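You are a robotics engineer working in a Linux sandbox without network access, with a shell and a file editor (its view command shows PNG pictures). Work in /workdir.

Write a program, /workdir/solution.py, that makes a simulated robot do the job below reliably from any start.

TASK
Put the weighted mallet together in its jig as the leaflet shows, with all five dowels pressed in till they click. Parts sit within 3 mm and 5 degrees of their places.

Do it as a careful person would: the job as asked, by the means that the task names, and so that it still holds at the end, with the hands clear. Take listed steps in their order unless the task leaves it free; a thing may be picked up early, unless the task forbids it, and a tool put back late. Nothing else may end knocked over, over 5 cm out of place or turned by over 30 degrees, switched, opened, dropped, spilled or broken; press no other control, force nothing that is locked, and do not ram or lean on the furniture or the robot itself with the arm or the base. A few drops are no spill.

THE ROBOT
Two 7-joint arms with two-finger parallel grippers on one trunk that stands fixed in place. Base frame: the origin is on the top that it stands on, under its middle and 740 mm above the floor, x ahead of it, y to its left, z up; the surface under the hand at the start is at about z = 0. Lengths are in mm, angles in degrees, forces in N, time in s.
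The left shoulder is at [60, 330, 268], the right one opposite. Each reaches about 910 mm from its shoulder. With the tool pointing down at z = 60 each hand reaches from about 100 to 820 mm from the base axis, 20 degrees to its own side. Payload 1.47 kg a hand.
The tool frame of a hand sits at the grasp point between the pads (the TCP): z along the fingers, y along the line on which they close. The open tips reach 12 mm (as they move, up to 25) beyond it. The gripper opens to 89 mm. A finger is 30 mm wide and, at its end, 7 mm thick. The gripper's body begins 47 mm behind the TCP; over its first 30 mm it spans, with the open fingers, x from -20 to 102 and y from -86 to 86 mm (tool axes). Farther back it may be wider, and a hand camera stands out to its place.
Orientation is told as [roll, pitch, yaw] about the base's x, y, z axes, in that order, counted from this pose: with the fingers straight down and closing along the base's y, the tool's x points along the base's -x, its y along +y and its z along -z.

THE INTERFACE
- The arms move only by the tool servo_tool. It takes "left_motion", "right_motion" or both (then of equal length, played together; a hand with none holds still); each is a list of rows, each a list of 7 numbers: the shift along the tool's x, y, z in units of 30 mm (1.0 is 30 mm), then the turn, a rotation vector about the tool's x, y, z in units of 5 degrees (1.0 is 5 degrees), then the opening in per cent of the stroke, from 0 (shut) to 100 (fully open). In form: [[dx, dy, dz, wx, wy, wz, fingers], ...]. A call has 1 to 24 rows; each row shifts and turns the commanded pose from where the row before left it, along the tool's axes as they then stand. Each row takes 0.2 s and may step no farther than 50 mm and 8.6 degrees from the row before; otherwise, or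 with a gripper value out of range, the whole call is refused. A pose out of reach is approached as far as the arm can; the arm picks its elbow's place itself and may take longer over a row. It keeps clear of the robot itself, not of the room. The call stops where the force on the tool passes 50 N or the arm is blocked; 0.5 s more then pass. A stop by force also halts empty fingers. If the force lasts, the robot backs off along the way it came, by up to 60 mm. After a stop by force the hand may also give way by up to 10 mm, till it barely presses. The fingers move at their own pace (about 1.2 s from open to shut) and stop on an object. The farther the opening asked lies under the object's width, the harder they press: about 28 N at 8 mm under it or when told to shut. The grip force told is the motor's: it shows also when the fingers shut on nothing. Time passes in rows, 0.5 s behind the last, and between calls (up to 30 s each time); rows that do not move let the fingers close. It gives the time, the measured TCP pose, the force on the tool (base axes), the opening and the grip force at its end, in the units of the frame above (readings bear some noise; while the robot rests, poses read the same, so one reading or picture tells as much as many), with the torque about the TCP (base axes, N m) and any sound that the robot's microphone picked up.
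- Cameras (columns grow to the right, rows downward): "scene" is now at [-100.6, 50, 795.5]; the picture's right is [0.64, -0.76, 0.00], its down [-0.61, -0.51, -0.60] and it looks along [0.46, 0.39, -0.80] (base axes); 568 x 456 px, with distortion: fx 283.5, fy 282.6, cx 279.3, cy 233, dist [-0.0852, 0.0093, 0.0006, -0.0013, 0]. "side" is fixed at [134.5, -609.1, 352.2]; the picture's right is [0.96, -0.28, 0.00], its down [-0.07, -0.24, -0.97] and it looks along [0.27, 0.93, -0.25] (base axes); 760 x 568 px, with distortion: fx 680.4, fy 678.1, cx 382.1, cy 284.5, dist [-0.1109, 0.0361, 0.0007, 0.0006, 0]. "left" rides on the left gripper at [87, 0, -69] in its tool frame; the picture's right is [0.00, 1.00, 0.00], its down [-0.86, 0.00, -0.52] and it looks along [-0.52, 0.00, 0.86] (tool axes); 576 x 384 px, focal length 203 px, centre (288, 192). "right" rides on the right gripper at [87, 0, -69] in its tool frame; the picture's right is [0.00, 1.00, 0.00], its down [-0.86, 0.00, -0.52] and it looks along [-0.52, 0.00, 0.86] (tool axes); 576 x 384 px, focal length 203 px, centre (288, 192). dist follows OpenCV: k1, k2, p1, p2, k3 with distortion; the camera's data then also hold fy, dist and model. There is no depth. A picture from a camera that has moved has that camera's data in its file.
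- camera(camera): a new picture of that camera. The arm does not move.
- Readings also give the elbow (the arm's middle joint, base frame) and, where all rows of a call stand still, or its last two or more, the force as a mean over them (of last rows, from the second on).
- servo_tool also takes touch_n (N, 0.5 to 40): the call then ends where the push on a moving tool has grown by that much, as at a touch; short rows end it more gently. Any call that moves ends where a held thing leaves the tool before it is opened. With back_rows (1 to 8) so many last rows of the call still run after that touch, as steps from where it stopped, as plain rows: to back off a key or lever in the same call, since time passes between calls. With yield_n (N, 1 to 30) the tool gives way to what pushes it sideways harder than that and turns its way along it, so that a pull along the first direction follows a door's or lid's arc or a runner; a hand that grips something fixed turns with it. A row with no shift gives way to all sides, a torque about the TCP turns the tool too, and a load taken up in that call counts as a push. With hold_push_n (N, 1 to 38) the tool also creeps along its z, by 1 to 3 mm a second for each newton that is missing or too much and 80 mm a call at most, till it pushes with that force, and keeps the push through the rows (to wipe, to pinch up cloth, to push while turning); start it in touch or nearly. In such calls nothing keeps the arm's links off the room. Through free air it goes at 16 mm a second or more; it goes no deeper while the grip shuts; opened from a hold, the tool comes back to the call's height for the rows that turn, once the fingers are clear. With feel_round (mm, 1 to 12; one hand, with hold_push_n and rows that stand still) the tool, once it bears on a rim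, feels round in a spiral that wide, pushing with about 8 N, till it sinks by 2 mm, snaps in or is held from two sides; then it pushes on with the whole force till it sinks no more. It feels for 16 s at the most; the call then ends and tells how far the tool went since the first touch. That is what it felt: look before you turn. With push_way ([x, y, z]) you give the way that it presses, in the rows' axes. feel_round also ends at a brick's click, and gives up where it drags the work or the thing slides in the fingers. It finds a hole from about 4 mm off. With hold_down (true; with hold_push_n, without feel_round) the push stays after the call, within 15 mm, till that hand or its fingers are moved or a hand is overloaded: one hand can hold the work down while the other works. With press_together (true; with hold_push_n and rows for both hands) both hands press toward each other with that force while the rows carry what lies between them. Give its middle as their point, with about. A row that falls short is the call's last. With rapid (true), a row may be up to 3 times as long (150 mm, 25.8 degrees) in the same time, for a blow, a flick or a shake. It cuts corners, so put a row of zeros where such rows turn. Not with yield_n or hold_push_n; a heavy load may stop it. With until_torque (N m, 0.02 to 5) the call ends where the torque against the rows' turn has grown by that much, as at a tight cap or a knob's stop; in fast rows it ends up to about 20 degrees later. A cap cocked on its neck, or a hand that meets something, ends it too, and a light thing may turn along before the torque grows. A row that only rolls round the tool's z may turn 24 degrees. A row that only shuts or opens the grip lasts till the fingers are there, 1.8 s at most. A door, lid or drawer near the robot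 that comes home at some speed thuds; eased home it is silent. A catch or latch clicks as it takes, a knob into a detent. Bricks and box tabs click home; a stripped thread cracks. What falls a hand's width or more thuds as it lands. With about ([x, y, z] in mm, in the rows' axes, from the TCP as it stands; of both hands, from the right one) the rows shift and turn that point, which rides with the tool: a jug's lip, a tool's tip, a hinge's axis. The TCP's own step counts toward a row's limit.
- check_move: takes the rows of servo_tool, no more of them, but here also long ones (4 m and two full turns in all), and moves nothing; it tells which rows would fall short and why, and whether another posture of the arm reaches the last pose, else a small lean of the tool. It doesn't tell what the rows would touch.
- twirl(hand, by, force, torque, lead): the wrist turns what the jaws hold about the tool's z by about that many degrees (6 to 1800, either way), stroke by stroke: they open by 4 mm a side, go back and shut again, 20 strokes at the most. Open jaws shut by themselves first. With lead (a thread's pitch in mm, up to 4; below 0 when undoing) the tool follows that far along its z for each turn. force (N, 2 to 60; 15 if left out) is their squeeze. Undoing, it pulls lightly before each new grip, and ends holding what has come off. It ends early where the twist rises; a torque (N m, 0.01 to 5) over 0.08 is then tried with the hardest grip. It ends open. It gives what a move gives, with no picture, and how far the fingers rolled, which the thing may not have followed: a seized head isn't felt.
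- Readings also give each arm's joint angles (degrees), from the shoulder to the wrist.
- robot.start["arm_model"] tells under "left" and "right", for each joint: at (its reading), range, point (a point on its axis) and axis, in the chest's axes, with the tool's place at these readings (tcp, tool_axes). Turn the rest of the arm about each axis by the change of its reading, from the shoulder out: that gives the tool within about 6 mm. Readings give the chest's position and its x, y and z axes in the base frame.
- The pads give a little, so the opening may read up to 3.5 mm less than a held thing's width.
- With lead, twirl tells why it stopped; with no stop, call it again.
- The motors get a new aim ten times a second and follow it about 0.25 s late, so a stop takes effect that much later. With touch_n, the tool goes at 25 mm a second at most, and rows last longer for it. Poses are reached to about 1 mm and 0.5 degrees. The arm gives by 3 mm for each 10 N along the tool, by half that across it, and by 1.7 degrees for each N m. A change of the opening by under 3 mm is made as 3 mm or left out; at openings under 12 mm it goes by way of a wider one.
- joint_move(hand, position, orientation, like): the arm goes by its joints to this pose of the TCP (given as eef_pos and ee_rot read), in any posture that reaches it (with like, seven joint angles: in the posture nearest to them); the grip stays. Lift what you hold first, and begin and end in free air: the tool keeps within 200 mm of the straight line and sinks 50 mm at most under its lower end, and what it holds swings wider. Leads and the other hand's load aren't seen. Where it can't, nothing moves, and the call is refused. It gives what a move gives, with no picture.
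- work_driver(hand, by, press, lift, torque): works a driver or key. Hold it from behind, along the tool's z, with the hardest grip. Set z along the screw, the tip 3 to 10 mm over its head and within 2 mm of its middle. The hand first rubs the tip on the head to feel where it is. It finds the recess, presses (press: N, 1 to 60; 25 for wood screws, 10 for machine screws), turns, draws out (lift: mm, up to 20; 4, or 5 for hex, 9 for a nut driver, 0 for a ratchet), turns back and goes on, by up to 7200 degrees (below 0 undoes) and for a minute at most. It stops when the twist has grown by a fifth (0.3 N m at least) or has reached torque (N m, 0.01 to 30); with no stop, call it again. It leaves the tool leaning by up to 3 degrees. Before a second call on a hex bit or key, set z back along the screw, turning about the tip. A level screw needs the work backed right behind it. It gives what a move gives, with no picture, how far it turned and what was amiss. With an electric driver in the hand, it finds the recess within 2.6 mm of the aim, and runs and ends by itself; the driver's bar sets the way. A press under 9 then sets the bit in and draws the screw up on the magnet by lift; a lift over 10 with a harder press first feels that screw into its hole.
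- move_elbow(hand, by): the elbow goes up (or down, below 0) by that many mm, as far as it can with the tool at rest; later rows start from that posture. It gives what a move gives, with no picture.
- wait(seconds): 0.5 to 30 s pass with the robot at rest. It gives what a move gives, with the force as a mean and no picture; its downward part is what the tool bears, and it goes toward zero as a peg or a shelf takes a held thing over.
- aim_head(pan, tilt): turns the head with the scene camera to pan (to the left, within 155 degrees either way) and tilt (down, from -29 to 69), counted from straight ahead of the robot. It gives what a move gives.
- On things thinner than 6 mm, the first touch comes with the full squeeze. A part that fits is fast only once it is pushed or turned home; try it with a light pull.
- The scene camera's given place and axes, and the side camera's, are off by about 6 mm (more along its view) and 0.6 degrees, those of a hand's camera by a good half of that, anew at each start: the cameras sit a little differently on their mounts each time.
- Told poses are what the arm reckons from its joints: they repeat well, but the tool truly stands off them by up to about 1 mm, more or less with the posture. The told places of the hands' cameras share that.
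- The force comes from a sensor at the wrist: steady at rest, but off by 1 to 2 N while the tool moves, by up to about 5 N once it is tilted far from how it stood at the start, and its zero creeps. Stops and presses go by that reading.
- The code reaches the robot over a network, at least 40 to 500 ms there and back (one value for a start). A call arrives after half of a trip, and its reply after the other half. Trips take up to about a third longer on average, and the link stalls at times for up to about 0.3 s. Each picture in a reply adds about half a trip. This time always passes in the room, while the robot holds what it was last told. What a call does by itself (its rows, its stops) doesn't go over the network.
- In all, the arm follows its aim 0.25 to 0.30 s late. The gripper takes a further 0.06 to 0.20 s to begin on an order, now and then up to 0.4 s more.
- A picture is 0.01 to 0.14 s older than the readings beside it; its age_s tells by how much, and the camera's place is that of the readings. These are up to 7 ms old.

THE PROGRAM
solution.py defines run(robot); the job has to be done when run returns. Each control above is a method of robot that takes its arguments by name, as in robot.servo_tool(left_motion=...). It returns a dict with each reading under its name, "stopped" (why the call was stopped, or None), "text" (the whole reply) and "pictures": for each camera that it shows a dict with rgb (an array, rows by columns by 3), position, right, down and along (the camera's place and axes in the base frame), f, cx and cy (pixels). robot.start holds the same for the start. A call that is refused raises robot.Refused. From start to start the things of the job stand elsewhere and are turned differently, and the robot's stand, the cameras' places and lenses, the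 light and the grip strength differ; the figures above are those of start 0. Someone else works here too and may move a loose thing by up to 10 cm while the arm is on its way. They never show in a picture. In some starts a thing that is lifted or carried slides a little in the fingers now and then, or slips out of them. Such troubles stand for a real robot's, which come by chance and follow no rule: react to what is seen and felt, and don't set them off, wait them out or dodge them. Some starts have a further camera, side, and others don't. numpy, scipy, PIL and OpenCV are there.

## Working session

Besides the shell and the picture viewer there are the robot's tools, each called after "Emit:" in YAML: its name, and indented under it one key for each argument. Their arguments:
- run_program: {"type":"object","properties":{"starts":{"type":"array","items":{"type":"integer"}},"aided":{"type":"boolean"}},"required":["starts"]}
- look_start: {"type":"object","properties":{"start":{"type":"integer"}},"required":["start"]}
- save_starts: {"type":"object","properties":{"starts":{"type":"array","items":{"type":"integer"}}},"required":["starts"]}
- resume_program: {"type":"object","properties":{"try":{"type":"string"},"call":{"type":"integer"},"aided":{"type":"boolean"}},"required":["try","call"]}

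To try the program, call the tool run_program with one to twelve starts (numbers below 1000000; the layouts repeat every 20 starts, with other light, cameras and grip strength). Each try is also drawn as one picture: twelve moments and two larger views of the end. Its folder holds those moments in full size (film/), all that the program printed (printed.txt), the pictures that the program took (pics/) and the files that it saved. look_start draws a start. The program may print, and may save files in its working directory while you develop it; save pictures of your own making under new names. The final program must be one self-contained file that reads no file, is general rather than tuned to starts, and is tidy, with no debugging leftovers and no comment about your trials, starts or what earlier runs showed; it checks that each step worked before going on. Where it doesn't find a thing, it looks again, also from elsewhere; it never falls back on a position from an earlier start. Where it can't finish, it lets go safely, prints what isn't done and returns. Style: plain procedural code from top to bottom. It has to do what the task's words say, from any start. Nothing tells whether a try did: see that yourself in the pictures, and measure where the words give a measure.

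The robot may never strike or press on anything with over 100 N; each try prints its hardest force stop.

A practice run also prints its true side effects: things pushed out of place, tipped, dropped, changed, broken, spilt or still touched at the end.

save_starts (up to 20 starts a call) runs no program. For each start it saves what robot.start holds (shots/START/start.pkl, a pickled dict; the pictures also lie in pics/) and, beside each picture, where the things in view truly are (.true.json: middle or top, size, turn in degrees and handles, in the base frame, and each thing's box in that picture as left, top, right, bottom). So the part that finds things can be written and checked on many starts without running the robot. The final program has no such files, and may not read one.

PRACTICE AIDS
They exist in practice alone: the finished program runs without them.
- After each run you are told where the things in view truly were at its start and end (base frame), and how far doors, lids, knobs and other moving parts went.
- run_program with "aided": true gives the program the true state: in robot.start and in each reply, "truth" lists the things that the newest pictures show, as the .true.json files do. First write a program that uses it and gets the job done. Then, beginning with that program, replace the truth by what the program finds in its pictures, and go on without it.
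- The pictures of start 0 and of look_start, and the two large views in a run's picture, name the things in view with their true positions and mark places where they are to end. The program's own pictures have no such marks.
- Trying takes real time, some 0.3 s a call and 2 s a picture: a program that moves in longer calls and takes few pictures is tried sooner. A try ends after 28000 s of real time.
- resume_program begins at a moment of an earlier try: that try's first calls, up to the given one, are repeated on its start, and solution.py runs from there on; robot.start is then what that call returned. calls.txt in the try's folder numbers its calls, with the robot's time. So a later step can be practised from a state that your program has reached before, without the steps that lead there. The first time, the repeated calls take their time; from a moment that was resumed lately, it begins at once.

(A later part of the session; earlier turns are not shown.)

```bash
cd /workdir; cat src/p3.py
```

```text
# ---------------------------------------------------------------- Finding things

def overlap(thing):
    """How deep the thing would stick in the table or in what else is known to be there."""
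    points = carried(thing['pose'], KINDS[thing['kind']]['corners' if is_round(thing) else 'skin'])
    points = np.vstack([points, (points + middle_of(thing)) / 2, middle_of(thing)])
    return -clearances(points, blockers_of(thing)).min()


def score_of(thing, views):
    edges, colour = support(thing, views)
    return edges * min(1.0, colour / 0.5)


def best_of(finds):
    return max([(0.0, None)] + finds, key=lambda find: find[0])


def finds_on(kind, views, ground, reach, stance=shift(), count=4):
    """Scores and measured poses at which a thing of this kind rests on the ground plane."""
    finds = []
    for _, pose in search(kind, views, ground, stance, reach, count):
        thing = dict(kind=kind, pose=pose)
        if -4 < overlap(thing) < 9:
            fit([flat(thing, 5, 5)], views)
            finds.append((score_of(thing, views) * (overlap(thing) < 6), thing['pose']))
    return finds


def straight_edges(views, plane, reach, length, spin, count):
    """Scores and poses of straight lines along the plane's y, beyond which it gets brighter along x."""
    steps, total = 0, 1e-6
    for _, hues, weight, _ in plan_view(views, plane, reach, 3.0):
        slope = cv2.Sobel(cv2.GaussianBlur(hues[..., 2], (0, 0), 1.0), cv2.CV_32F, 0, 1) / 8
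        steps, total = steps + weight * np.tanh(slope / 0.03), total + weight
    along = np.arange(-length / 2 - 45, length / 2 + 46, 3.0)
    pattern = np.c_[0 * along, along], np.where(np.abs(along) <= length / 2, 1.0, -0.5)
    matches = best_matches(steps / total, pattern, np.arange(-spin, spin + 0.1, 1.0), 3.0, 1.0, count)
    return [(score, plane @ pose) for score, pose in matches if score > 0.35]


def jig_pose():
    return all_of('jig')[0]['pose']


def find_fixtures(views):
    """Finds the jig and the rack of dowels; says whether both were found."""
    for kind in ('jig', 'rack'):
        if not all_of(kind):
            score, pose = best_of(finds_on(kind, views, shift(400, 150), 400))
            if score < 0.22:
                return False
            things.append(dict(kind=kind, pose=pose, fixed=True))
    return True


def find_room(views):
    """Finds the wall on the jig's left and the leaflets that lean behind it."""
    things[:] = others_than(*all_of('wall'), *all_of('leaflet'))
    for _, pose in straight_edges(views, jig_pose() @ shift(0, 450) @ turn(z=-90), 249, 400, 2, 1):
        things.append(dict(kind='wall', pose=shift(y=pose[1, 3])))
    for _, pose in straight_edges(views, jig_pose() @ shift(100, -250), 600, 420, 9, 20):
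        apart = all(np.linalg.norm(pose[:3, 3] - other['pose'][:3, 3]) > 430 for other in all_of('leaflet'))
        if apart and 60 < carried(inverse(jig_pose()), pose[:3, 3])[0] < 200:
            things.append(dict(kind='leaflet', pose=pose @ turn(y=LEAFLET_LEAN)))


def look_at(hand, point, distance, heading):
    """Takes the open hand to where its camera sees this point, and looks. Gives a list of one view, or of none."""
    solids, outline = surroundings(hand), hand_points(STROKE)
    bearing = heading_of(np.subtract(point[:2], SHOULDERS[hand][:2]))
    options = itertools.product((0, -15, 15, -30, 30, -45), (0, 30, -30, 60, -60), (0, 50, 100))
    for lean, swing, farther in sorted(options, key=lambda option: np.abs(option) @ (2, 1, 0.7)):
        tool = (shift(*point) @ turn(z=bearing) @ turn(y=lean) @ shift(z=distance + farther)
                @ pointing_down(heading + swing - bearing))
        points = carried(tool, outline)
        if points[:, 2].min() > CARRY_HEIGHT and clearances(points, solids).min() > 25:
            posture = posture_for(hand, [tool], solids, may_flip=False)
            if posture is not None:
                try:
                    travel(hand, tool, posture)
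                except Refusal:
                    continue
                return [look(hand)]
    return []


def looks_round(hand, point, distance, headings=(70, 0, -70)):
    return [view for heading in headings for view in look_at(hand, point, distance, heading)]


def overview(places=((-280, -260), (-40, -290), (-40, 230), (-280, 200)), heading=0):
    """Views of the table all round the jig."""
    return [view for x, y in places for view in look_at('left', carried(jig_pose(), (x, y, 0)), 240, heading)]


def calibrate(hand):
    """Measures where the camera sits on the hand, by the fixtures seen from three sides; gives the views."""
    views = looks_round(hand, carried(jig_pose(), (-70, -60, 0)), 170, (90, 0, -90))
    if not views:
        raise Trouble('the jig cannot be looked at')
    reach = 5 if not robot_state['calibrated'] else 0
    entries = [flat(thing, reach, reach / 3) for thing in all_of('jig') + all_of('rack')]
    for widths in ((12, 9, 6, 4), (4, 2.5, 1.5, 1.5)):
        fit(entries, views, widths, mount=(3, 3, 4, 0.4, 0.4, 0.4))
    robot_state['calibrated'].add(hand)
    return views


def register(view, focus):
    """Corrects the view's tool pose by what it shows of the fixtures and the work round this point."""
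    hand = view['hand']
    mount = robot_state['mount'][hand]
    entries = [flat(thing, 0, 0) for thing in others_than() if thing.get('fixed')]
    fit(entries, [view], (3, 2, 1.5), mount=(0.6, 0.6, 0.6, 0.1, 0.1, 0.1), focus=focus)
    view['tool'] = camera_of(view) @ inverse(mount)
    robot_state['mount'][hand] = mount
    return view


def survey():
    """Finds the fixtures, the room and the loose parts."""
    views = [view_from(hand, robot_state['robot'].start['pictures'][hand]) for hand in SHOULDERS]
    for way in ((-60, -40, 70), (-40, -60, 30), (0, 120, 0), None):
        if find_fixtures(views):
            break
        if way is None:
            raise Trouble('the jig and the rack were not found')
        glide('left', shift(*way) @ robot_state['aim']['left'])
        views.append(look('left'))
    find_room(views)
    park('right')
    far_views, views = views, calibrate('left')
    things.extend(dict(kind='dowel', pose=all_of('rack')[0]['pose'] @ shift(x, y, 4)) for x, y in RACK_HOLES)
    views += overview()
    find_room(views + far_views[1:2])
    middle = jig_pose() @ shift(-90, -30)
    for kind in LOOSE_PARTS:
        score, pose = best_of(finds_on(kind, views, middle, 430))
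        things.append(dict(kind=kind, pose=pose if score > SURE else middle, lost=score <= SURE))
        if score > SURE:
            robot_state['spots'].append(middle_of(things[-1]) * (1, 1, 0))


def confirm(part, view):
    """Measures a part where it is thought to be, or finds it on the table close by; says whether it was seen."""
    x, y, _ = middle_of(part)
    part['lost'] = True
    again = dict(kind=part['kind'], pose=part['pose'])
    fit([flat(again, 3, 3)], [view])
    finds = [(score_of(again, [view]) + 0.04, again['pose'])] + finds_on(part['kind'], with_known_edges([view]), shift(x, y), 130)
    score, pose = best_of(finds)
    if score > SURE:
        part.update(pose=pose, lost=False)
    return not part['lost']


def stances_of(kind):
    """The ways in which a part may lie on something level."""
    if 'radius' in KINDS[kind]:
        return [shift(), turn(y=90)]
    return [shift(), turn(x=90), turn(y=90)] if kind == 'block' else [shift()]


def finds_anyhow(kind, views, centre, reach):
    """Scores and poses at which a part may lie within reach of the centre, on the table or on other things."""
    near = [thing for thing in others_than() if thing.get('fixed') and np.linalg.norm(middle_of(thing) - centre) < reach + 150]
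    tops = {round(carried(thing['pose'], (0, 0, KINDS[thing['kind']]['boxes'][0][5]))[2] / 2) * 2 for thing in near}
    finds = []
    for stance in stances_of(kind):
        finds += finds_on(kind, views, shift(*centre), reach, stance, 6)
        for top in tops:
            finds += finds_on(kind, views, shift(*centre[:2], top), min(reach, 220), stance, 8)
    return sorted(finds, key=lambda find: -find[0])


def settled(kind, pose, views):
    """The score and pose of a part near this pose that may lean in any way."""
    thing = dict(kind=kind, pose=pose)
    axes, spin = (pose[:3, :3], 0) if is_round(thing) else (np.eye(3), 10)
    for widths in ((10, 7, 5, 3), (3, 2, 1.5)):
        fit([(thing, axes, (6, 6, 6, 10, 10, spin))], views, widths)
    return score_of(thing, views) * (overlap(thing) < 6), thing['pose']


def seated(kind, site, views):
    """The score and pose of a part as it may sit in its place, all the way down or not."""
    finds = []
    for height in np.arange(0, site['entry'] + 4, 4):
        thing = dict(kind=kind, pose=pose_at(site, height))
        fit([(thing, np.eye(3), (0.6, 0.6, 1.5, 0.4, 0.4, 0 if is_round(thing) else 0.6))], views, (3, 2, 1.5, 1.5))
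        finds.append((score_of(thing, views) - 0.03 * (height > 0), thing['pose']))
    return max(finds, key=lambda find: find[0])


def seek(part, site):
    """Finds a part that is not where it was thought to be, however it has come to lie."""
    kind, centre = part['kind'], middle_of(part) * (1, 1, 0)
    views = looks_round('left', centre, 150)
    for reach in (150, 430, 430):
        if reach > 150:
            centre = carried(jig_pose(), (-90, -30, 0))
            views += overview(((-280, -260), (-40, -290), (-60, 0), (-40, 230), (-280, 200), (-330, -30)),
                              chance.uniform(-90, 90))
        views = with_known_edges(views)
        finds = finds_anyhow(kind, views, centre, reach)[:5]
        finds += [settled(kind, pose, views) for _, pose in finds] + [seated(kind, site, views)]
        for score, pose in sorted(finds, key=lambda find: -find[0])[:2]:
            if score < SURE / 2:
                break
            close = with_known_edges(looks_round('left', carried(pose, KINDS[kind]['middle']), 115))
            views += close
            score, pose = best_of([settled(kind, pose, close or views), seated(kind, site, close or views)])
            if score > SURE:
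                part.update(pose=pose, lost=False)
                return
    raise Trouble(f'the {kind} was not found')
```

```bash
cd /workdir; cat src/p4.py; cat src/tail.py
```

```text
# ---------------------------------------------------------------- Choosing a hold and a place

def site_at(frame, spins, entry=0.0, release=0.0, resting=shift(), final=False):
    """A place for a part: its seat, the turns it may take, and how high above that it meets the work and is let go."""
    return dict(frame=frame, spins=spins, entry=entry, release=release, resting=resting, final=final)


def pose_at(site, height):
    return site['frame'] @ shift(z=height) @ site['resting']


def site_of(step):
    """The step's place: in the jig for the first cheek, in its block for a weight, else on that cheek as it lies."""
    kind, x, y, seat, entry, release = step
    frame, cheek = jig_pose(), all_of('marked cheek')[0]
    if kind != 'marked cheek':
        skew = (heading_of(cheek['pose'][:3, 0]) - heading_of(frame[:3, 0]) + 90) % 180 - 90
        frame = shift(*cheek['pose'][:2, 3] - frame[:2, 3]) @ frame @ turn(z=0 if kind == 'handle' else skew)
    frame = frame @ shift(x, y, seat)
    if kind == 'weight':
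        frame[:2, 3] = min((block['pose'][:2, 3] for block in all_of('block')), key=lambda xy: np.linalg.norm(xy - frame[:2, 3]))
    return site_at(frame, range(0, 360, KINDS[kind].get('period', 15)), entry - seat, release - seat, final=True)


def spare_sites(part, stance, goal=None):
    """Free places to set a part down: in the rack, on the jig's plate, where other parts have lain.

    With a goal, only those from which the left hand can take the part on to it.
    """
    kind, spins = part['kind'], range(0, 360, 45)
    if kind == 'dowel' and tilt_of(stance) < 1:
        sites = [site_at(all_of('rack')[0]['pose'] @ shift(x, y, 4), range(0, 360, 15), 16, 6) for x, y in RACK_HOLES]
    else:
        frames = [jig_pose() @ shift(-110, y, 16) for y in (0, -54, 54)] + [shift(*spot) for spot in robot_state['spots']]
        sites = [site_at(frame, spins, resting=resting_pose(kind, stance)) for frame in frames]
    solids = solids_of(others_than())
    sites = [site for site in sites if clearances(carried(site['frame'], [(0, 0, 22)]), solids).min() > 5]
    for site in sites if goal else []:
        period = KINDS[kind].get('period', 1)
        onward = {spin: plan_move('left', dict(kind=kind, pose=site['frame'] @ turn(z=spin) @ site['resting']), [goal], (0,))
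                  for spin in {spin % period for spin in site['spins']}}
        site['spins'] = [spin for spin in site['spins'] if onward[spin % period]]
    return sites


def closings_on(part):
    """The lines along which the fingers may close on a part as it lies: direction, width and a point."""
    spec, pose = KINDS[part['kind']], part['pose']
    if not is_round(part):
        return [(pose[:3, axis], width, carried(pose, (x, 0, spec['middle'][2]))) for axis, width, x in spec['grips']]
    axis, middle = pose[:3, 2], middle_of(part)
    if abs(axis[2]) > 0.9:
        return [(unit(np.cross(axis, turn(z=a)[:3, 0])), 2 * spec['radius'], middle) for a in range(0, 180, 15)]
    return [(unit(np.cross(axis, (0, 0, 1))), 2 * spec['radius'], middle), (axis, spec['boxes'][0][5], middle)]


def holds_on(part, tilts):
    """Ways to hold a part as it lies: a cost, the tool's pose and the width between the pads."""
    axis, holds = part['pose'][:3, 2], []
    for (closing, width, point), sign in itertools.product(closings_on(part), (1, -1)):
        if abs(closing[2]) > 0.6:
            continue
        frame = shift(*point)
        ahead = unit(np.cross(sign * closing, (0, 0, -1)))
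        frame[:3, :3] = np.c_[ahead, sign * closing, np.cross(ahead, sign * closing)]
        if abs(axis @ closing) < 0.5:
            frame = frame @ turn(y=(heading_of((axis @ frame[:3, 2], axis @ ahead)) + 45) % 90 - 45)
        corners = carried(inverse(frame) @ part['pose'], KINDS[part['kind']]['corners'])
        top, height, extent = corners[:, 2].min(), np.ptp(corners[:, 2]), np.clip(np.ptp(corners[:, 0]) / 2, 16, 65)
        least = height / 2 + 2 if is_round(part) and abs(axis[2]) <= 0.9 and height < 25 else 7
        depths = sorted({min(depth, height - 1.3) for depth in (21 if height > 40 else 15, 12, 9.5, 7)}, reverse=True)
        for tilt, share, (rank, depth) in itertools.product(tilts, (0, 0.33, -0.33, 0.66, -0.66), enumerate(depths)):
            if depth >= least:
                corner = 15 * math.sin(math.radians(tilt))
                tool = (frame @ shift(share * extent + corner, 0, top + depth - abs(corner))
                        @ turn(y=tilt) @ shift(z=-fingertip(width)))
                cost = 6 * abs(share) + 1.2 * rank + abs(abs(tilt) - abs(tilts[0])) / 4 + abs(heading_of(tool[:3, 0])) / 150
                holds.append((cost, tool, width))
    return holds


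def grip_of(part, tool):
    """The part's pose in this tool frame, counted with its top toward the hand."""
    grip, middle = inverse(tool) @ part['pose'], KINDS[part['kind']]['middle']
    return grip @ shift(*middle) @ turn(x=180) @ shift(*-middle) if grip[2, 2] > 0.01 else grip


def hand_fits(tool, gaps, solids, grow=0.0):
    points = carried(tool, np.vstack([hand_points(gap, grow) for gap in gaps]))
    return clearances(points, solids).min() > 0.8


def hover_over(tool):
    return raised(shift(z=65) @ tool, hand_points(STROKE), CARRY_HEIGHT + 3)


def reaches(hand, tool, solids, barred):
    """Whether the arm reaches this pose and the one above it; barred keeps the like of what it does not."""
    key = (*np.round(tool[:3, 3] / 50), *np.round(tool[:3, :2].ravel() * 8))
    hover = hover_over(tool)
    if key not in barred and hand_fits(hover, [STROKE], solids, 8) and posture_for(hand, [tool, hover], solids) is not None:
        return True
    barred.add(key)
    return False


def setting_for(hand, part, grip, width, sites, solids, barred):
    """The first of these sites, turned as is best, at which the hand can let go of a part so held; or None."""
    for site in sites:
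        near, ways = solids_near(solids, site['frame'][:3, 3], 300), []
        for spin in site['spins']:
            turned = dict(site, frame=site['frame'] @ turn(z=spin))
            tool = pose_at(turned, site['release']) @ inverse(grip)
            if angle_between(tool[:3, 2], (0, 0, -1)) < (14 if site['final'] else 62):
                ways.append((abs(heading_of(tool[:3, 0]) - 5), tool, turned))
        for _, tool, turned in sorted(ways, key=lambda way: way[0]):
            body = carried(pose_at(turned, site['entry'] + 3), KINDS[part['kind']]['skin'])
            if (hand_fits(tool, [width, width + 12], near, 1.5) and clearances(body, near).min() > 1
                    and reaches(hand, tool, solids, barred)):
                return turned
    return None


def plan_move(hand, part, sites, tilts):
    """The best way for this hand to take the part to one of the sites; or None."""
    solids, own = obstacles_for(hand, part), solids_of([part])
    near, settings, barred = solids_near(solids, middle_of(part), 300), {}, set()
    holds = [hold for hold in holds_on(part, tilts) if not any(
        np.linalg.norm(hold[1][:3, 3] - old[:3, 3]) < 6 and np.linalg.norm(turn_between(hold[1], old)) < 10
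        for old in part.get('failed', []))]
    options = [(hold[0] + extra, number, spare, grow) for number, hold in enumerate(holds)
               for extra, spare, grow in ((0, 20, 4), (1, 12, 3), (3, 8, 1.5), (6, 5, 0))]
    ruled_out = set()
    for _, number, spare, grow in sorted(options):
        _, tool, width = holds[number]
        if number in ruled_out:
            continue
        ruled_out.add(number)
        grip = grip_of(part, tool)
        key = tuple(np.round(grip[:3, 2 if is_round(part) else 0:] * 5).ravel())
        if settings.get(key, True) is None or not hand_fits(tool, [width + 5], near):
            continue
        if not hand_fits(tool, [width + spare, width], near, grow) or not hand_fits(tool, [width + spare], own):
            ruled_out.remove(number)
        elif reaches(hand, tool, solids, barred):
            settings[key] = setting_for(hand, part, grip, width, sites, solids, barred)
            if settings[key]:
                return dict(hand=hand, tool=tool, width=width, spare=spare, site=settings[key])
    return None


def next_move(part, site):
    """Straight to its place if that can be done; else to where the part can be taken better."""
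    upright = abs(part['pose'][2, 2]) > 0.8
    plan = plan_move('left', part, [site], (0, 10, -10)) if upright else None
    for hand in SHOULDERS:
        if not plan:
            park('left' if hand == 'right' else 'right')
            tilts = (0, 12, -12, 25, -25, 40, -40) if upright else (45, -45, 35, -35, 55, -55)
            plan = plan_move(hand, part, spare_sites(part, shift(), site), tilts)
        if not plan and not upright:
            stance = turn(x=90) if abs(part['pose'][2, 1]) > 0.7 and not is_round(part) else turn(y=90)
            plan = plan_move(hand, part, spare_sites(part, stance), (0, 15, -15, 30, -30))
    if not plan:
        part.update(lost=True, failed=[])
        raise Trouble(f"there is no way to take hold of the {part['kind']}")
    return plan


# ---------------------------------------------------------------- Handling

def line_up_over(part, site):
    """Brings a hand over the part and measures it from there; gives the plan and that view."""
    view = None
    for _ in range(5):
        plan = next_move(part, site)
        hand, hover = plan['hand'], hover_over(plan['tool'])
        if (view and view['hand'] == hand and np.linalg.norm(hover[:3, 3] - view['tool'][:3, 3]) < 12
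                and np.linalg.norm(turn_between(hover, view['tool'])) < 12):
            return plan, view
        if hand not in robot_state['calibrated']:
            calibrate(hand)
        try:
            travel(hand, hover, posture_for(hand, [plan['tool'], hover], obstacles_for(hand, part)))
        except Refusal:
            part.setdefault('failed', []).append(plan['tool'])
            continue
        view = register(look(hand), middle_of(part))
        if not confirm(part, view):
            raise Trouble(f"the {part['kind']} is not where it was")
        for other in others_than(part):
            if other['kind'] in LOOSE_PARTS and not other.get('fixed') and solid_distances(
                    np.array([middle_of(part)]), solids_of([other])).min() < 90:
                fit([flat(other, 2, 2)], [view], (4, 2.5, 1.5))
    raise Trouble(f"the {part['kind']} does not keep its place")


def pick_up(part, plan, view):
    hand, width = plan['hand'], plan['width']
    told = robot_state['aim'][hand] @ inverse(view['tool'])
    target = told @ plan['tool']
    set_gap(hand, width + plan['spare'])
    glide(hand, shift(z=45) @ target)
    if glide(hand, target, 4, touch=5) and tool_of(hand)[2, 3] > target[2, 3] + 2:
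        part.setdefault('failed', []).append(plan['tool'])
        raise Trouble(f"the fingers met something on their way down to the {part['kind']}")
    set_gap(hand, width - 8.5 if width > 21 else 0)
    if abs(gap_of(hand) - width) > 3:
        set_gap(hand, max(gap_of(hand) + 6, width + plan['spare']))
        part.setdefault('failed', []).append(plan['tool'])
        raise Trouble(f"the fingers did not close on the {part['kind']}")
    grip = grip_of(part, inverse(told) @ robot_state['aim'][hand])
    robot_state['load'][hand] = dict(thing=part, grip=grip, width=width)
    part.update(failed=[], stuck=False, clicks=robot_state['clicks'])
    rise(hand)


def measure_grip(view):
    """Measures how the held part sits in the fingers, where it may have slid or swung."""
    load, tool, finds = load_of(view['hand']), view['tool'], []
    part, pads = load['thing'], shift(z=fingertip(load['width']) - 6)
    for slide, swing in itertools.product((0, 4, 8, 13, -4), (0, 6, -6, 14, -14)):
        part['pose'] = tool @ shift(z=slide) @ pads @ turn(y=swing) @ inverse(pads) @ load['grip']
        fit([(part, tool[:3, :3], (0.8, 0.4, 2.5, 0.3, 1.0, 0 if is_round(part) else 0.4))], [view], (4, 2.5, 1.5, 1.5))
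        finds.append((support(part, [view])[0] - 0.03 * (slide != 0) - 0.05 * (swing != 0), part['pose']))
    score, part['pose'] = max(finds, key=lambda find: find[0])
    load['grip'] = inverse(tool) @ part['pose']
    return score


def height_over(part, site):
    """How high the part is above its seat."""
    middle = KINDS[part['kind']]['middle']
    return (carried(part['pose'], middle) - carried(pose_at(site, 0), middle))[2]


def aim_at(hand, site):
    """Brings the held part just above its place, by what the camera shows of both."""
    for _ in range(4):
        view = register(look(hand), site['frame'][:3, 3])
        measure_grip(view)
        error = inverse(view['tool']) @ pose_at(site, site['entry'] + 7) @ inverse(load_of(hand)['grip'])
        if glide(hand, robot_state['aim'][hand] @ error, 5, touch=6):
            raise Trouble('the part met something on the way to its place')
        if np.linalg.norm(error[:2, 3]) < 0.6 and abs(error[2, 3]) < 3:
            break


def lower_into(hand, site):
    """Lowers the held part to where it is let go, feeling for the way in if it meets a rim; says whether it is in."""
    part = load_of(hand)['thing']
    for feel in (True, False):
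        depth = height_over(part, site) - site['release'] + (3 if site['release'] == 0 else 0)
        glide(hand, shift(z=-depth) @ robot_state['aim'][hand], 2, touch=4)
        height = height_over(part, site)
        if height < max(site['release'] + 2, site['entry'] - 6) + (2 if site['entry'] == 0 else 0):
            return True
        if not feel or height > site['entry'] + 4 or site['entry'] == 0:
            return False
        still = [[0, 0, 0, 0, 0, 0, robot_state['opening'][hand]]] * 3
        call('servo_tool', **{f'{hand}_motion': still}, hold_push_n=9, feel_round=3,
             push_way=(-tool_of(hand)[2, :3]).tolist())
        robot_state['aim'][hand] = tool_of(hand)
        if height_over(part, site) < site['release'] + 1:
            return True
    return False


def let_go(hand):
    load = robot_state['load'].pop(hand)
    set_gap(hand, load['width'] + 12)
    glide(hand, shift(z=30) @ robot_state['aim'][hand], 6)
    rise(hand)


def put_down(hand, site):
    part, grip = load_of(hand)['thing'], load_of(hand)['grip']
    low = pose_at(site, site['release']) @ inverse(grip)
    hover = raised(pose_at(site, site['entry'] + 16) @ inverse(grip), outline_of(hand))
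    travel(hand, hover, posture_for(hand, [low, hover], surroundings(hand)))
    for _ in range(3):
        aim_at(hand, site)
        at_rest = reading(hand, 'contact_force')
        if lower_into(hand, site):
            if site['final'] and part['kind'] == 'dowel':
                push_down(hand, tool_of(hand)[2, 3] - height_over(part, site), 11, at_rest)
            let_go(hand)
            part['pose'] = pose_at(site, 0)
            return
        glide(hand, shift(z=max(5.0, site['entry'] + 10 - height_over(part, site))) @ robot_state['aim'][hand], 5)
    raise Trouble(f"the {part['kind']} does not go into its place")


def press(part, site, force):
    """Presses on a part with the shut fingertips; gives how high they feel it to be above its seat."""
    kind = part['kind']
    spot = (-22 if kind == 'handle' else 0, 0, KINDS[kind]['boxes'][0][5])
    top = carried(part['pose'], spot)
    target = shift(*top) @ pointing_down(0 if kind == 'dowel' else 90) @ shift(z=-fingertip(0))
    above = raised(target, hand_points(0), max(CARRY_HEIGHT, top[2] + 12))
    travel('left', above)
    set_gap('left', 0)
    glide('left', above)
    at_rest, lowest = reading('left', 'contact_force'), shift(z=-height_over(part, site) - 6) @ target
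    glide('left', lowest, 2, touch=3)
    push_down('left', lowest[2, 3], force, at_rest)
    height = tool_of('left')[2, 3] - fingertip(0) - carried(pose_at(site, 0), spot)[2]
    glide('left', shift(z=10) @ robot_state['aim']['left'], 5)
    rise('left')
    return height


def inspect(part, site):
    """Looks at a part that is in its place, and measures how it sits there; gives the view."""
    set_gap('left', STROKE)
    over = raised(robot_state['aim']['left'], hand_points(STROKE), site['frame'][2, 3] + 85)
    glide('left', over)
    part['lost'] = True
    view = register(look('left'), site['frame'][:3, 3])
    score, part['pose'] = seated(part['kind'], site, [view])
    if score < SURE:
        raise Trouble(f"the {part['kind']} is not to be seen in its place")
    part['lost'] = False
    return view


def in_place(part, site):
    """Whether the part has entered its place, so that at most a push from above is wanting."""
    kind, pose = part['kind'], inverse(site['frame']) @ part['pose']
    period = KINDS[kind].get('period', 1)
    skew = (heading_of(pose[:3, 0]) + period / 2) % period - period / 2
    aside = np.linalg.norm((carried(pose, KINDS[kind]['middle']) - KINDS[kind]['middle'])[:2])
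    return aside < 4 and abs(skew) < 4 and abs(pose[2, 2]) > 0.99 and height_over(part, site) < site['entry'] - 2


def make_fast(part, site):
    """Sees to it that the part sits all the way down, and that a dowel has clicked."""
    dowel = part['kind'] == 'dowel'
    for force in (28, 36, 42) if dowel else (0, 10, 18):
        clicked = robot_state['clicks'] > part['clicks']
        felt = press(part, site, 12 if dowel and clicked else force) if force else None
        view = inspect(part, site)
        down = height_over(part, site) < 1.8 if felt is None else -3 < felt < 2
        if down and (not dowel or force > 40 or robot_state['clicks'] > part['clicks']):
            part.update(pose=pose_at(site, 0), fixed=True)
            fit([flat(part, 0.8, 0.8)], [view], (3, 2, 1.5, 1.5))
            return
    part['stuck'] = True
    raise Trouble(f"the {part['kind']} does not sit in its place")


def free_hands():
    """Sets down whatever is held, and opens the hands up in the free air."""
    for hand in SHOULDERS:
        rise(hand)
        load = load_of(hand)
        if load:
            part, grip = load['thing'], load['grip']
            stance = shift() if part['pose'][2, 2] > 0.7 else turn(y=90)
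            site = setting_for(hand, part, grip, load['width'], spare_sites(part, stance), surroundings(hand), set())
            if site is None or load.get('awkward'):
                glide(hand, shift(z=-foot_of(part) - 3) @ robot_state['aim'][hand], 3, touch=4)
                let_go(hand)
                part['lost'] = True
            else:
                load['awkward'] = True
                put_down(hand, site)
        if gap_of(hand) < STROKE - 3:
            set_gap(hand, STROKE)


def do_step(step):
    """Takes a part of the step's kind to its place, and tries again whenever something goes wrong."""
    loose = [thing for thing in all_of(step[0]) if not thing.get('fixed')]
    part, site = min(loose, key=lambda thing: (bool(thing.get('lost')), middle_of(thing)[0])), site_of(step)
    part['clicks'] = robot_state['clicks']
    for _ in range(12):
        try:
            free_hands()
            park('right')
            if part.get('lost'):
                seek(part, site)
            if part.get('stuck') or not in_place(part, site):
                plan, view = line_up_over(part, site)
                pick_up(part, plan, view)
                put_down(plan['hand'], plan['site'])
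            if in_place(part, site):
                make_fast(part, site)
                return
        except Trouble as trouble:
            print(f'Trying again, as {trouble}.')
    raise Trouble(f'the {step[0]} could not be put in its place')


def begin(robot):
    robot_state.update({'robot': robot, 'reading': robot.start, 'clicks': 0, 'spots': [], 'calibrated': set()})
    robot_state.update({name: {} for name in ('model', 'aim', 'opening', 'load', 'mount', 'grey', 'hand points')})
    things[:] = [dict(kind='trunk', pose=shift())]
    for hand, shoulder in SHOULDERS.items():
        model = {name: np.array(robot.start['arm_model'][hand][name], float)
                 for name in ('at', 'range', 'point', 'axis', 'tcp', 'tool_axes')}
        robot_state['model'][hand] = dict(model, axis=unit(model['axis']))
        robot_state['aim'][hand] = tool_of(hand)
        robot_state['opening'][hand] = 100.0
        robot_state['mount'][hand] = NOMINAL_MOUNT
        things.append(dict(kind='column', pose=shift(*shoulder[:2])))
    prepare_models()


def run(robot):
    begin(robot)
    to_do = list(STEPS)
    try:
        survey()
        while to_do:
            do_step(to_do[0])
            to_do.pop(0)
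        print('The mallet is put together.')
    except Trouble as trouble:
        print(f'Giving up, as {trouble}. Not in place:', ', '.join(step[0] for step in to_do))
    for _ in range(3):
        try:
            free_hands()
            rise('left', 200)
            return
        except Trouble as trouble:
            print(f'The hands are not clear yet, as {trouble}.')


# ======== dev only
import pickle, copy, time as _time
DEV = dict(n=0, t0=_time.time())
TRUE_NAMES = {'marked cheek': ('marked cheek', -90), 'red cheek': ('red cheek', -90), 'handle': ('mallet handle', 90), 'block': ('core block', 90), 'weight': ('brass weight', 0), 'dowel': ('dowel', 0)}
def r1(v, n=1): return np.round(np.asarray(v, float), n).tolist()
def desc(t):
    m = middle_of(t); s = f"{t['kind']} {r1(m)} yaw {heading_of(t['pose'][:3, 0]):.1f} tilt {tilt_of(t['pose']):.1f}"
    tr = DEV.get('truth')
    if tr and t['kind'] in TRUE_NAMES:
        name, d = TRUE_NAMES[t['kind']]
        c = [i for i in tr if i['name'] == name]
        if c:
            i = min(c, key=lambda i: np.linalg.norm(m - i['centre']))
            s += f" | err {r1(m - i['centre'])}" + ('' if is_round(t) else f" dyaw {(heading_of(t['pose'][:3, 0]) - i['yaw'] - d + 90) % 180 - 90:.1f}") + f" ttilt {i['tilt']}"
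    return s
def now(): return f"[{robot_state['reading'].get('time_s', 0):.0f}s]"
def wrap(name, after=None, before=None):
    f = globals()[name]
    def g(*a, **k):
        if before: before(*a, **k)
        r = f(*a, **k)
        if after: after(r, *a, **k)
        return r
    globals()[name] = g
def dev_look(hand):
    call('wait', seconds=0.5)
    r = robot_state['robot'].camera(camera=hand)
    DEV['truth'] = r.get('truth'); DEV['n'] += 1
    pic = r['pictures'][hand]
    import inspect as _i
    tag = [f.function for f in _i.stack()[1:6] if f.function not in ('g', '<listcomp>')][:3]
    load = load_of(hand)
    pickle.dump(dict(pic=pic, hand=hand, reading={k: v for k, v in robot_state['reading'].items() if k not in ('pictures', 'text', 'truth')}, things=copy.deepcopy(things), held=None if not load else ([i for i, t in enumerate(things) if t is load['thing']][0], load['grip'], load['width']), mount=robot_state['mount'], grey=robot_state['grey'], truth=DEV['truth'], tag=tag), open(f"v{DEV['n']:03d}.pkl", 'wb'))
    print(f"    look {DEV['n']} {tag[0]} {now()}")
    return view_from(hand, pic)
look = dev_look
def after_call(r, control, **k):
    h = k.get('hand') or ('right' if 'right_motion' in k else 'left'); R = robot_state['reading']
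    if control == 'joint_move':
        dj = np.abs(joints_of(h) - k['like']).max()
        if dj > 6 or r or abs(k['like'][4]) > 60: print(f"    jm {h} {r1(k['position'], 0)} like {r1(k['like'], 0)} got {r1(joints_of(h), 0)} {r}")
    elif control == 'servo_tool' and (r or R.get('heard') or DEV.get('loud')):
        print(f"    servo {r1(reading(h, 'eef_pos'))} aim {r1(robot_state['aim'][h][:3, 3])} F {r1(reading(h, 'contact_force'))} gap {gap_of(h)} {R.get('heard', '')} {'FEEL ' if 'feel_round' in k else ''}{(r or '').split(';')[0][:70]}")
wrap('call', after_call)
_call = call
def call(control, **k):
    try: return _call(control, **k)
    except Refusal as e:
        print('    REFUSED', e, r1(joints_of(k.get('hand', 'left')), 0), '->', r1(k.get('like', 0), 0), r1(k.get('position', 0), 0)); raise
def after_survey(r):
    print('survey', now(), 'mount', r1((inverse(NOMINAL_MOUNT) @ robot_state['mount']['left'])[:3, 3]), r1(turn_between(NOMINAL_MOUNT, robot_state['mount']['left']), 2))
    for t in things[3:]:
        if t['kind'] != 'dowel': print('  ', desc(t) if 'hue' in KINDS[t['kind']] and not t.get('fixed') else (t['kind'], r1(t['pose'][:3, 3]), round(heading_of(t['pose'][:3, 0]), 2)), 'LOST' if t.get('lost') else '')
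wrap('survey', after_survey)
_best_of = best_of
def best_of(finds):
    DEV['scores'] = r1(sorted([f[0] for f in finds], reverse=True)[:3], 2)
    if not robot_state['calibrated'] or len(all_of('weight')) < 2: print('   scores', DEV['scores'])
    return _best_of(finds)
wrap('do_step', before=lambda step: print('STEP', step[:3], now(), f"real {_time.time() - DEV['t0']:.0f}"))
wrap('confirm', lambda r, part, view: print('  confirm', r, DEV['scores'], desc(part)))
def before_pick(part, plan, view):
    g = inverse(part['pose']) @ plan['tool']
    print(f"  pick {plan['hand']} {'final' if plan['site']['final'] else 'spare ' + str(r1(plan['site']['frame'][:3, 3], 0))} head {heading_of(plan['tool'][:3, 0]):.0f} tilt {angle_between(plan['tool'][:3, 2], (0, 0, -1)):.0f} w {plan['width']}+{plan['spare']} tcp {r1(g[:3, 3])}")
wrap('pick_up', before=before_pick)
def before_grip(view): DEV['g'] = load_of(view['hand'])['grip']
def after_grip(r, view):
    l = load_of(view['hand']); m = KINDS[l['thing']['kind']]['middle']
    print(f"  grip {r:.2f} d {r1(carried(l['grip'], m) - carried(DEV['g'], m))} rot {r1(DEV['g'][:3, :3] @ turn_between(DEV['g'], l['grip']))} reg {r1(view['tool'][:3, 3] - tool_of(view['hand'])[:3, 3])}", desc(l['thing']))
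wrap('measure_grip', after_grip, before_grip)
wrap('lower_into', lambda r, hand, site: print(f"  lowered {r} height {height_over(load_of(hand)['thing'], site):.1f} (release {site['release']}, entry {site['entry']})"))
def before_push(*a): DEV['loud'] = DEV.get('push loud')
def after_push(r, hand, lowest, force, rest): DEV['loud'] = False; print(f"  pushed to {force} N: tcp z {tool_of(hand)[2, 3]:.1f} clicks {robot_state['clicks']}")
wrap('push_down', after_push, before_push)
wrap('press', lambda r, part, site, force: print(f'  pressed {force}: felt {r:.1f}'))
_score_of = score_of
def score_of(thing, views):
    s = _score_of(thing, views); DEV.setdefault('all', []).append(s); return s
def before_inspect(*a): DEV['all'] = []
wrap('inspect', lambda r, part, site: print('  inspect', round(height_over(part, site), 1), r1(DEV['all'], 2), 'off', r1(middle_of(part) - carried(pose_at(site, 0), KINDS[part['kind']]['middle'])), desc(part)), before_inspect)
wrap('settled', lambda r, kind, pose, views: print(f'  settled {r[0]:.2f} ({len(views)} views)', desc(dict(kind=kind, pose=r[1]))))
def before_seek(part, site):
    print('  seek', desc(part), now()); DEV['seeks'] = DEV.get('seeks', 0) + 1
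    if DEV['seeks'] > 2: raise SystemExit('dev cap')
def after_seek(r, part, site): print('  seek found', desc(part)); DEV['seeks'] = 0
wrap('seek', after_seek, before_seek)
wrap('seated', lambda r, kind, site, views: print(f'  seated {r[0]:.2f}') if len(views) > 1 else 0)
_print = print
def print(*a, **k):
    _print(*a, **k)
    if str(a[0]).startswith('Trying again'):
        DEV['troubles'] = DEV.get('troubles', 0) + 1
        if DEV['troubles'] > 14: raise SystemExit('dev cap')
_run = run
def run(robot):
    try:
        _run(robot)
    except SystemExit as e:
        print('STOP', e)
    finally:
        print('END', now(), f"real {_time.time() - DEV['t0']:.0f}", 'looks', DEV['n'])
```

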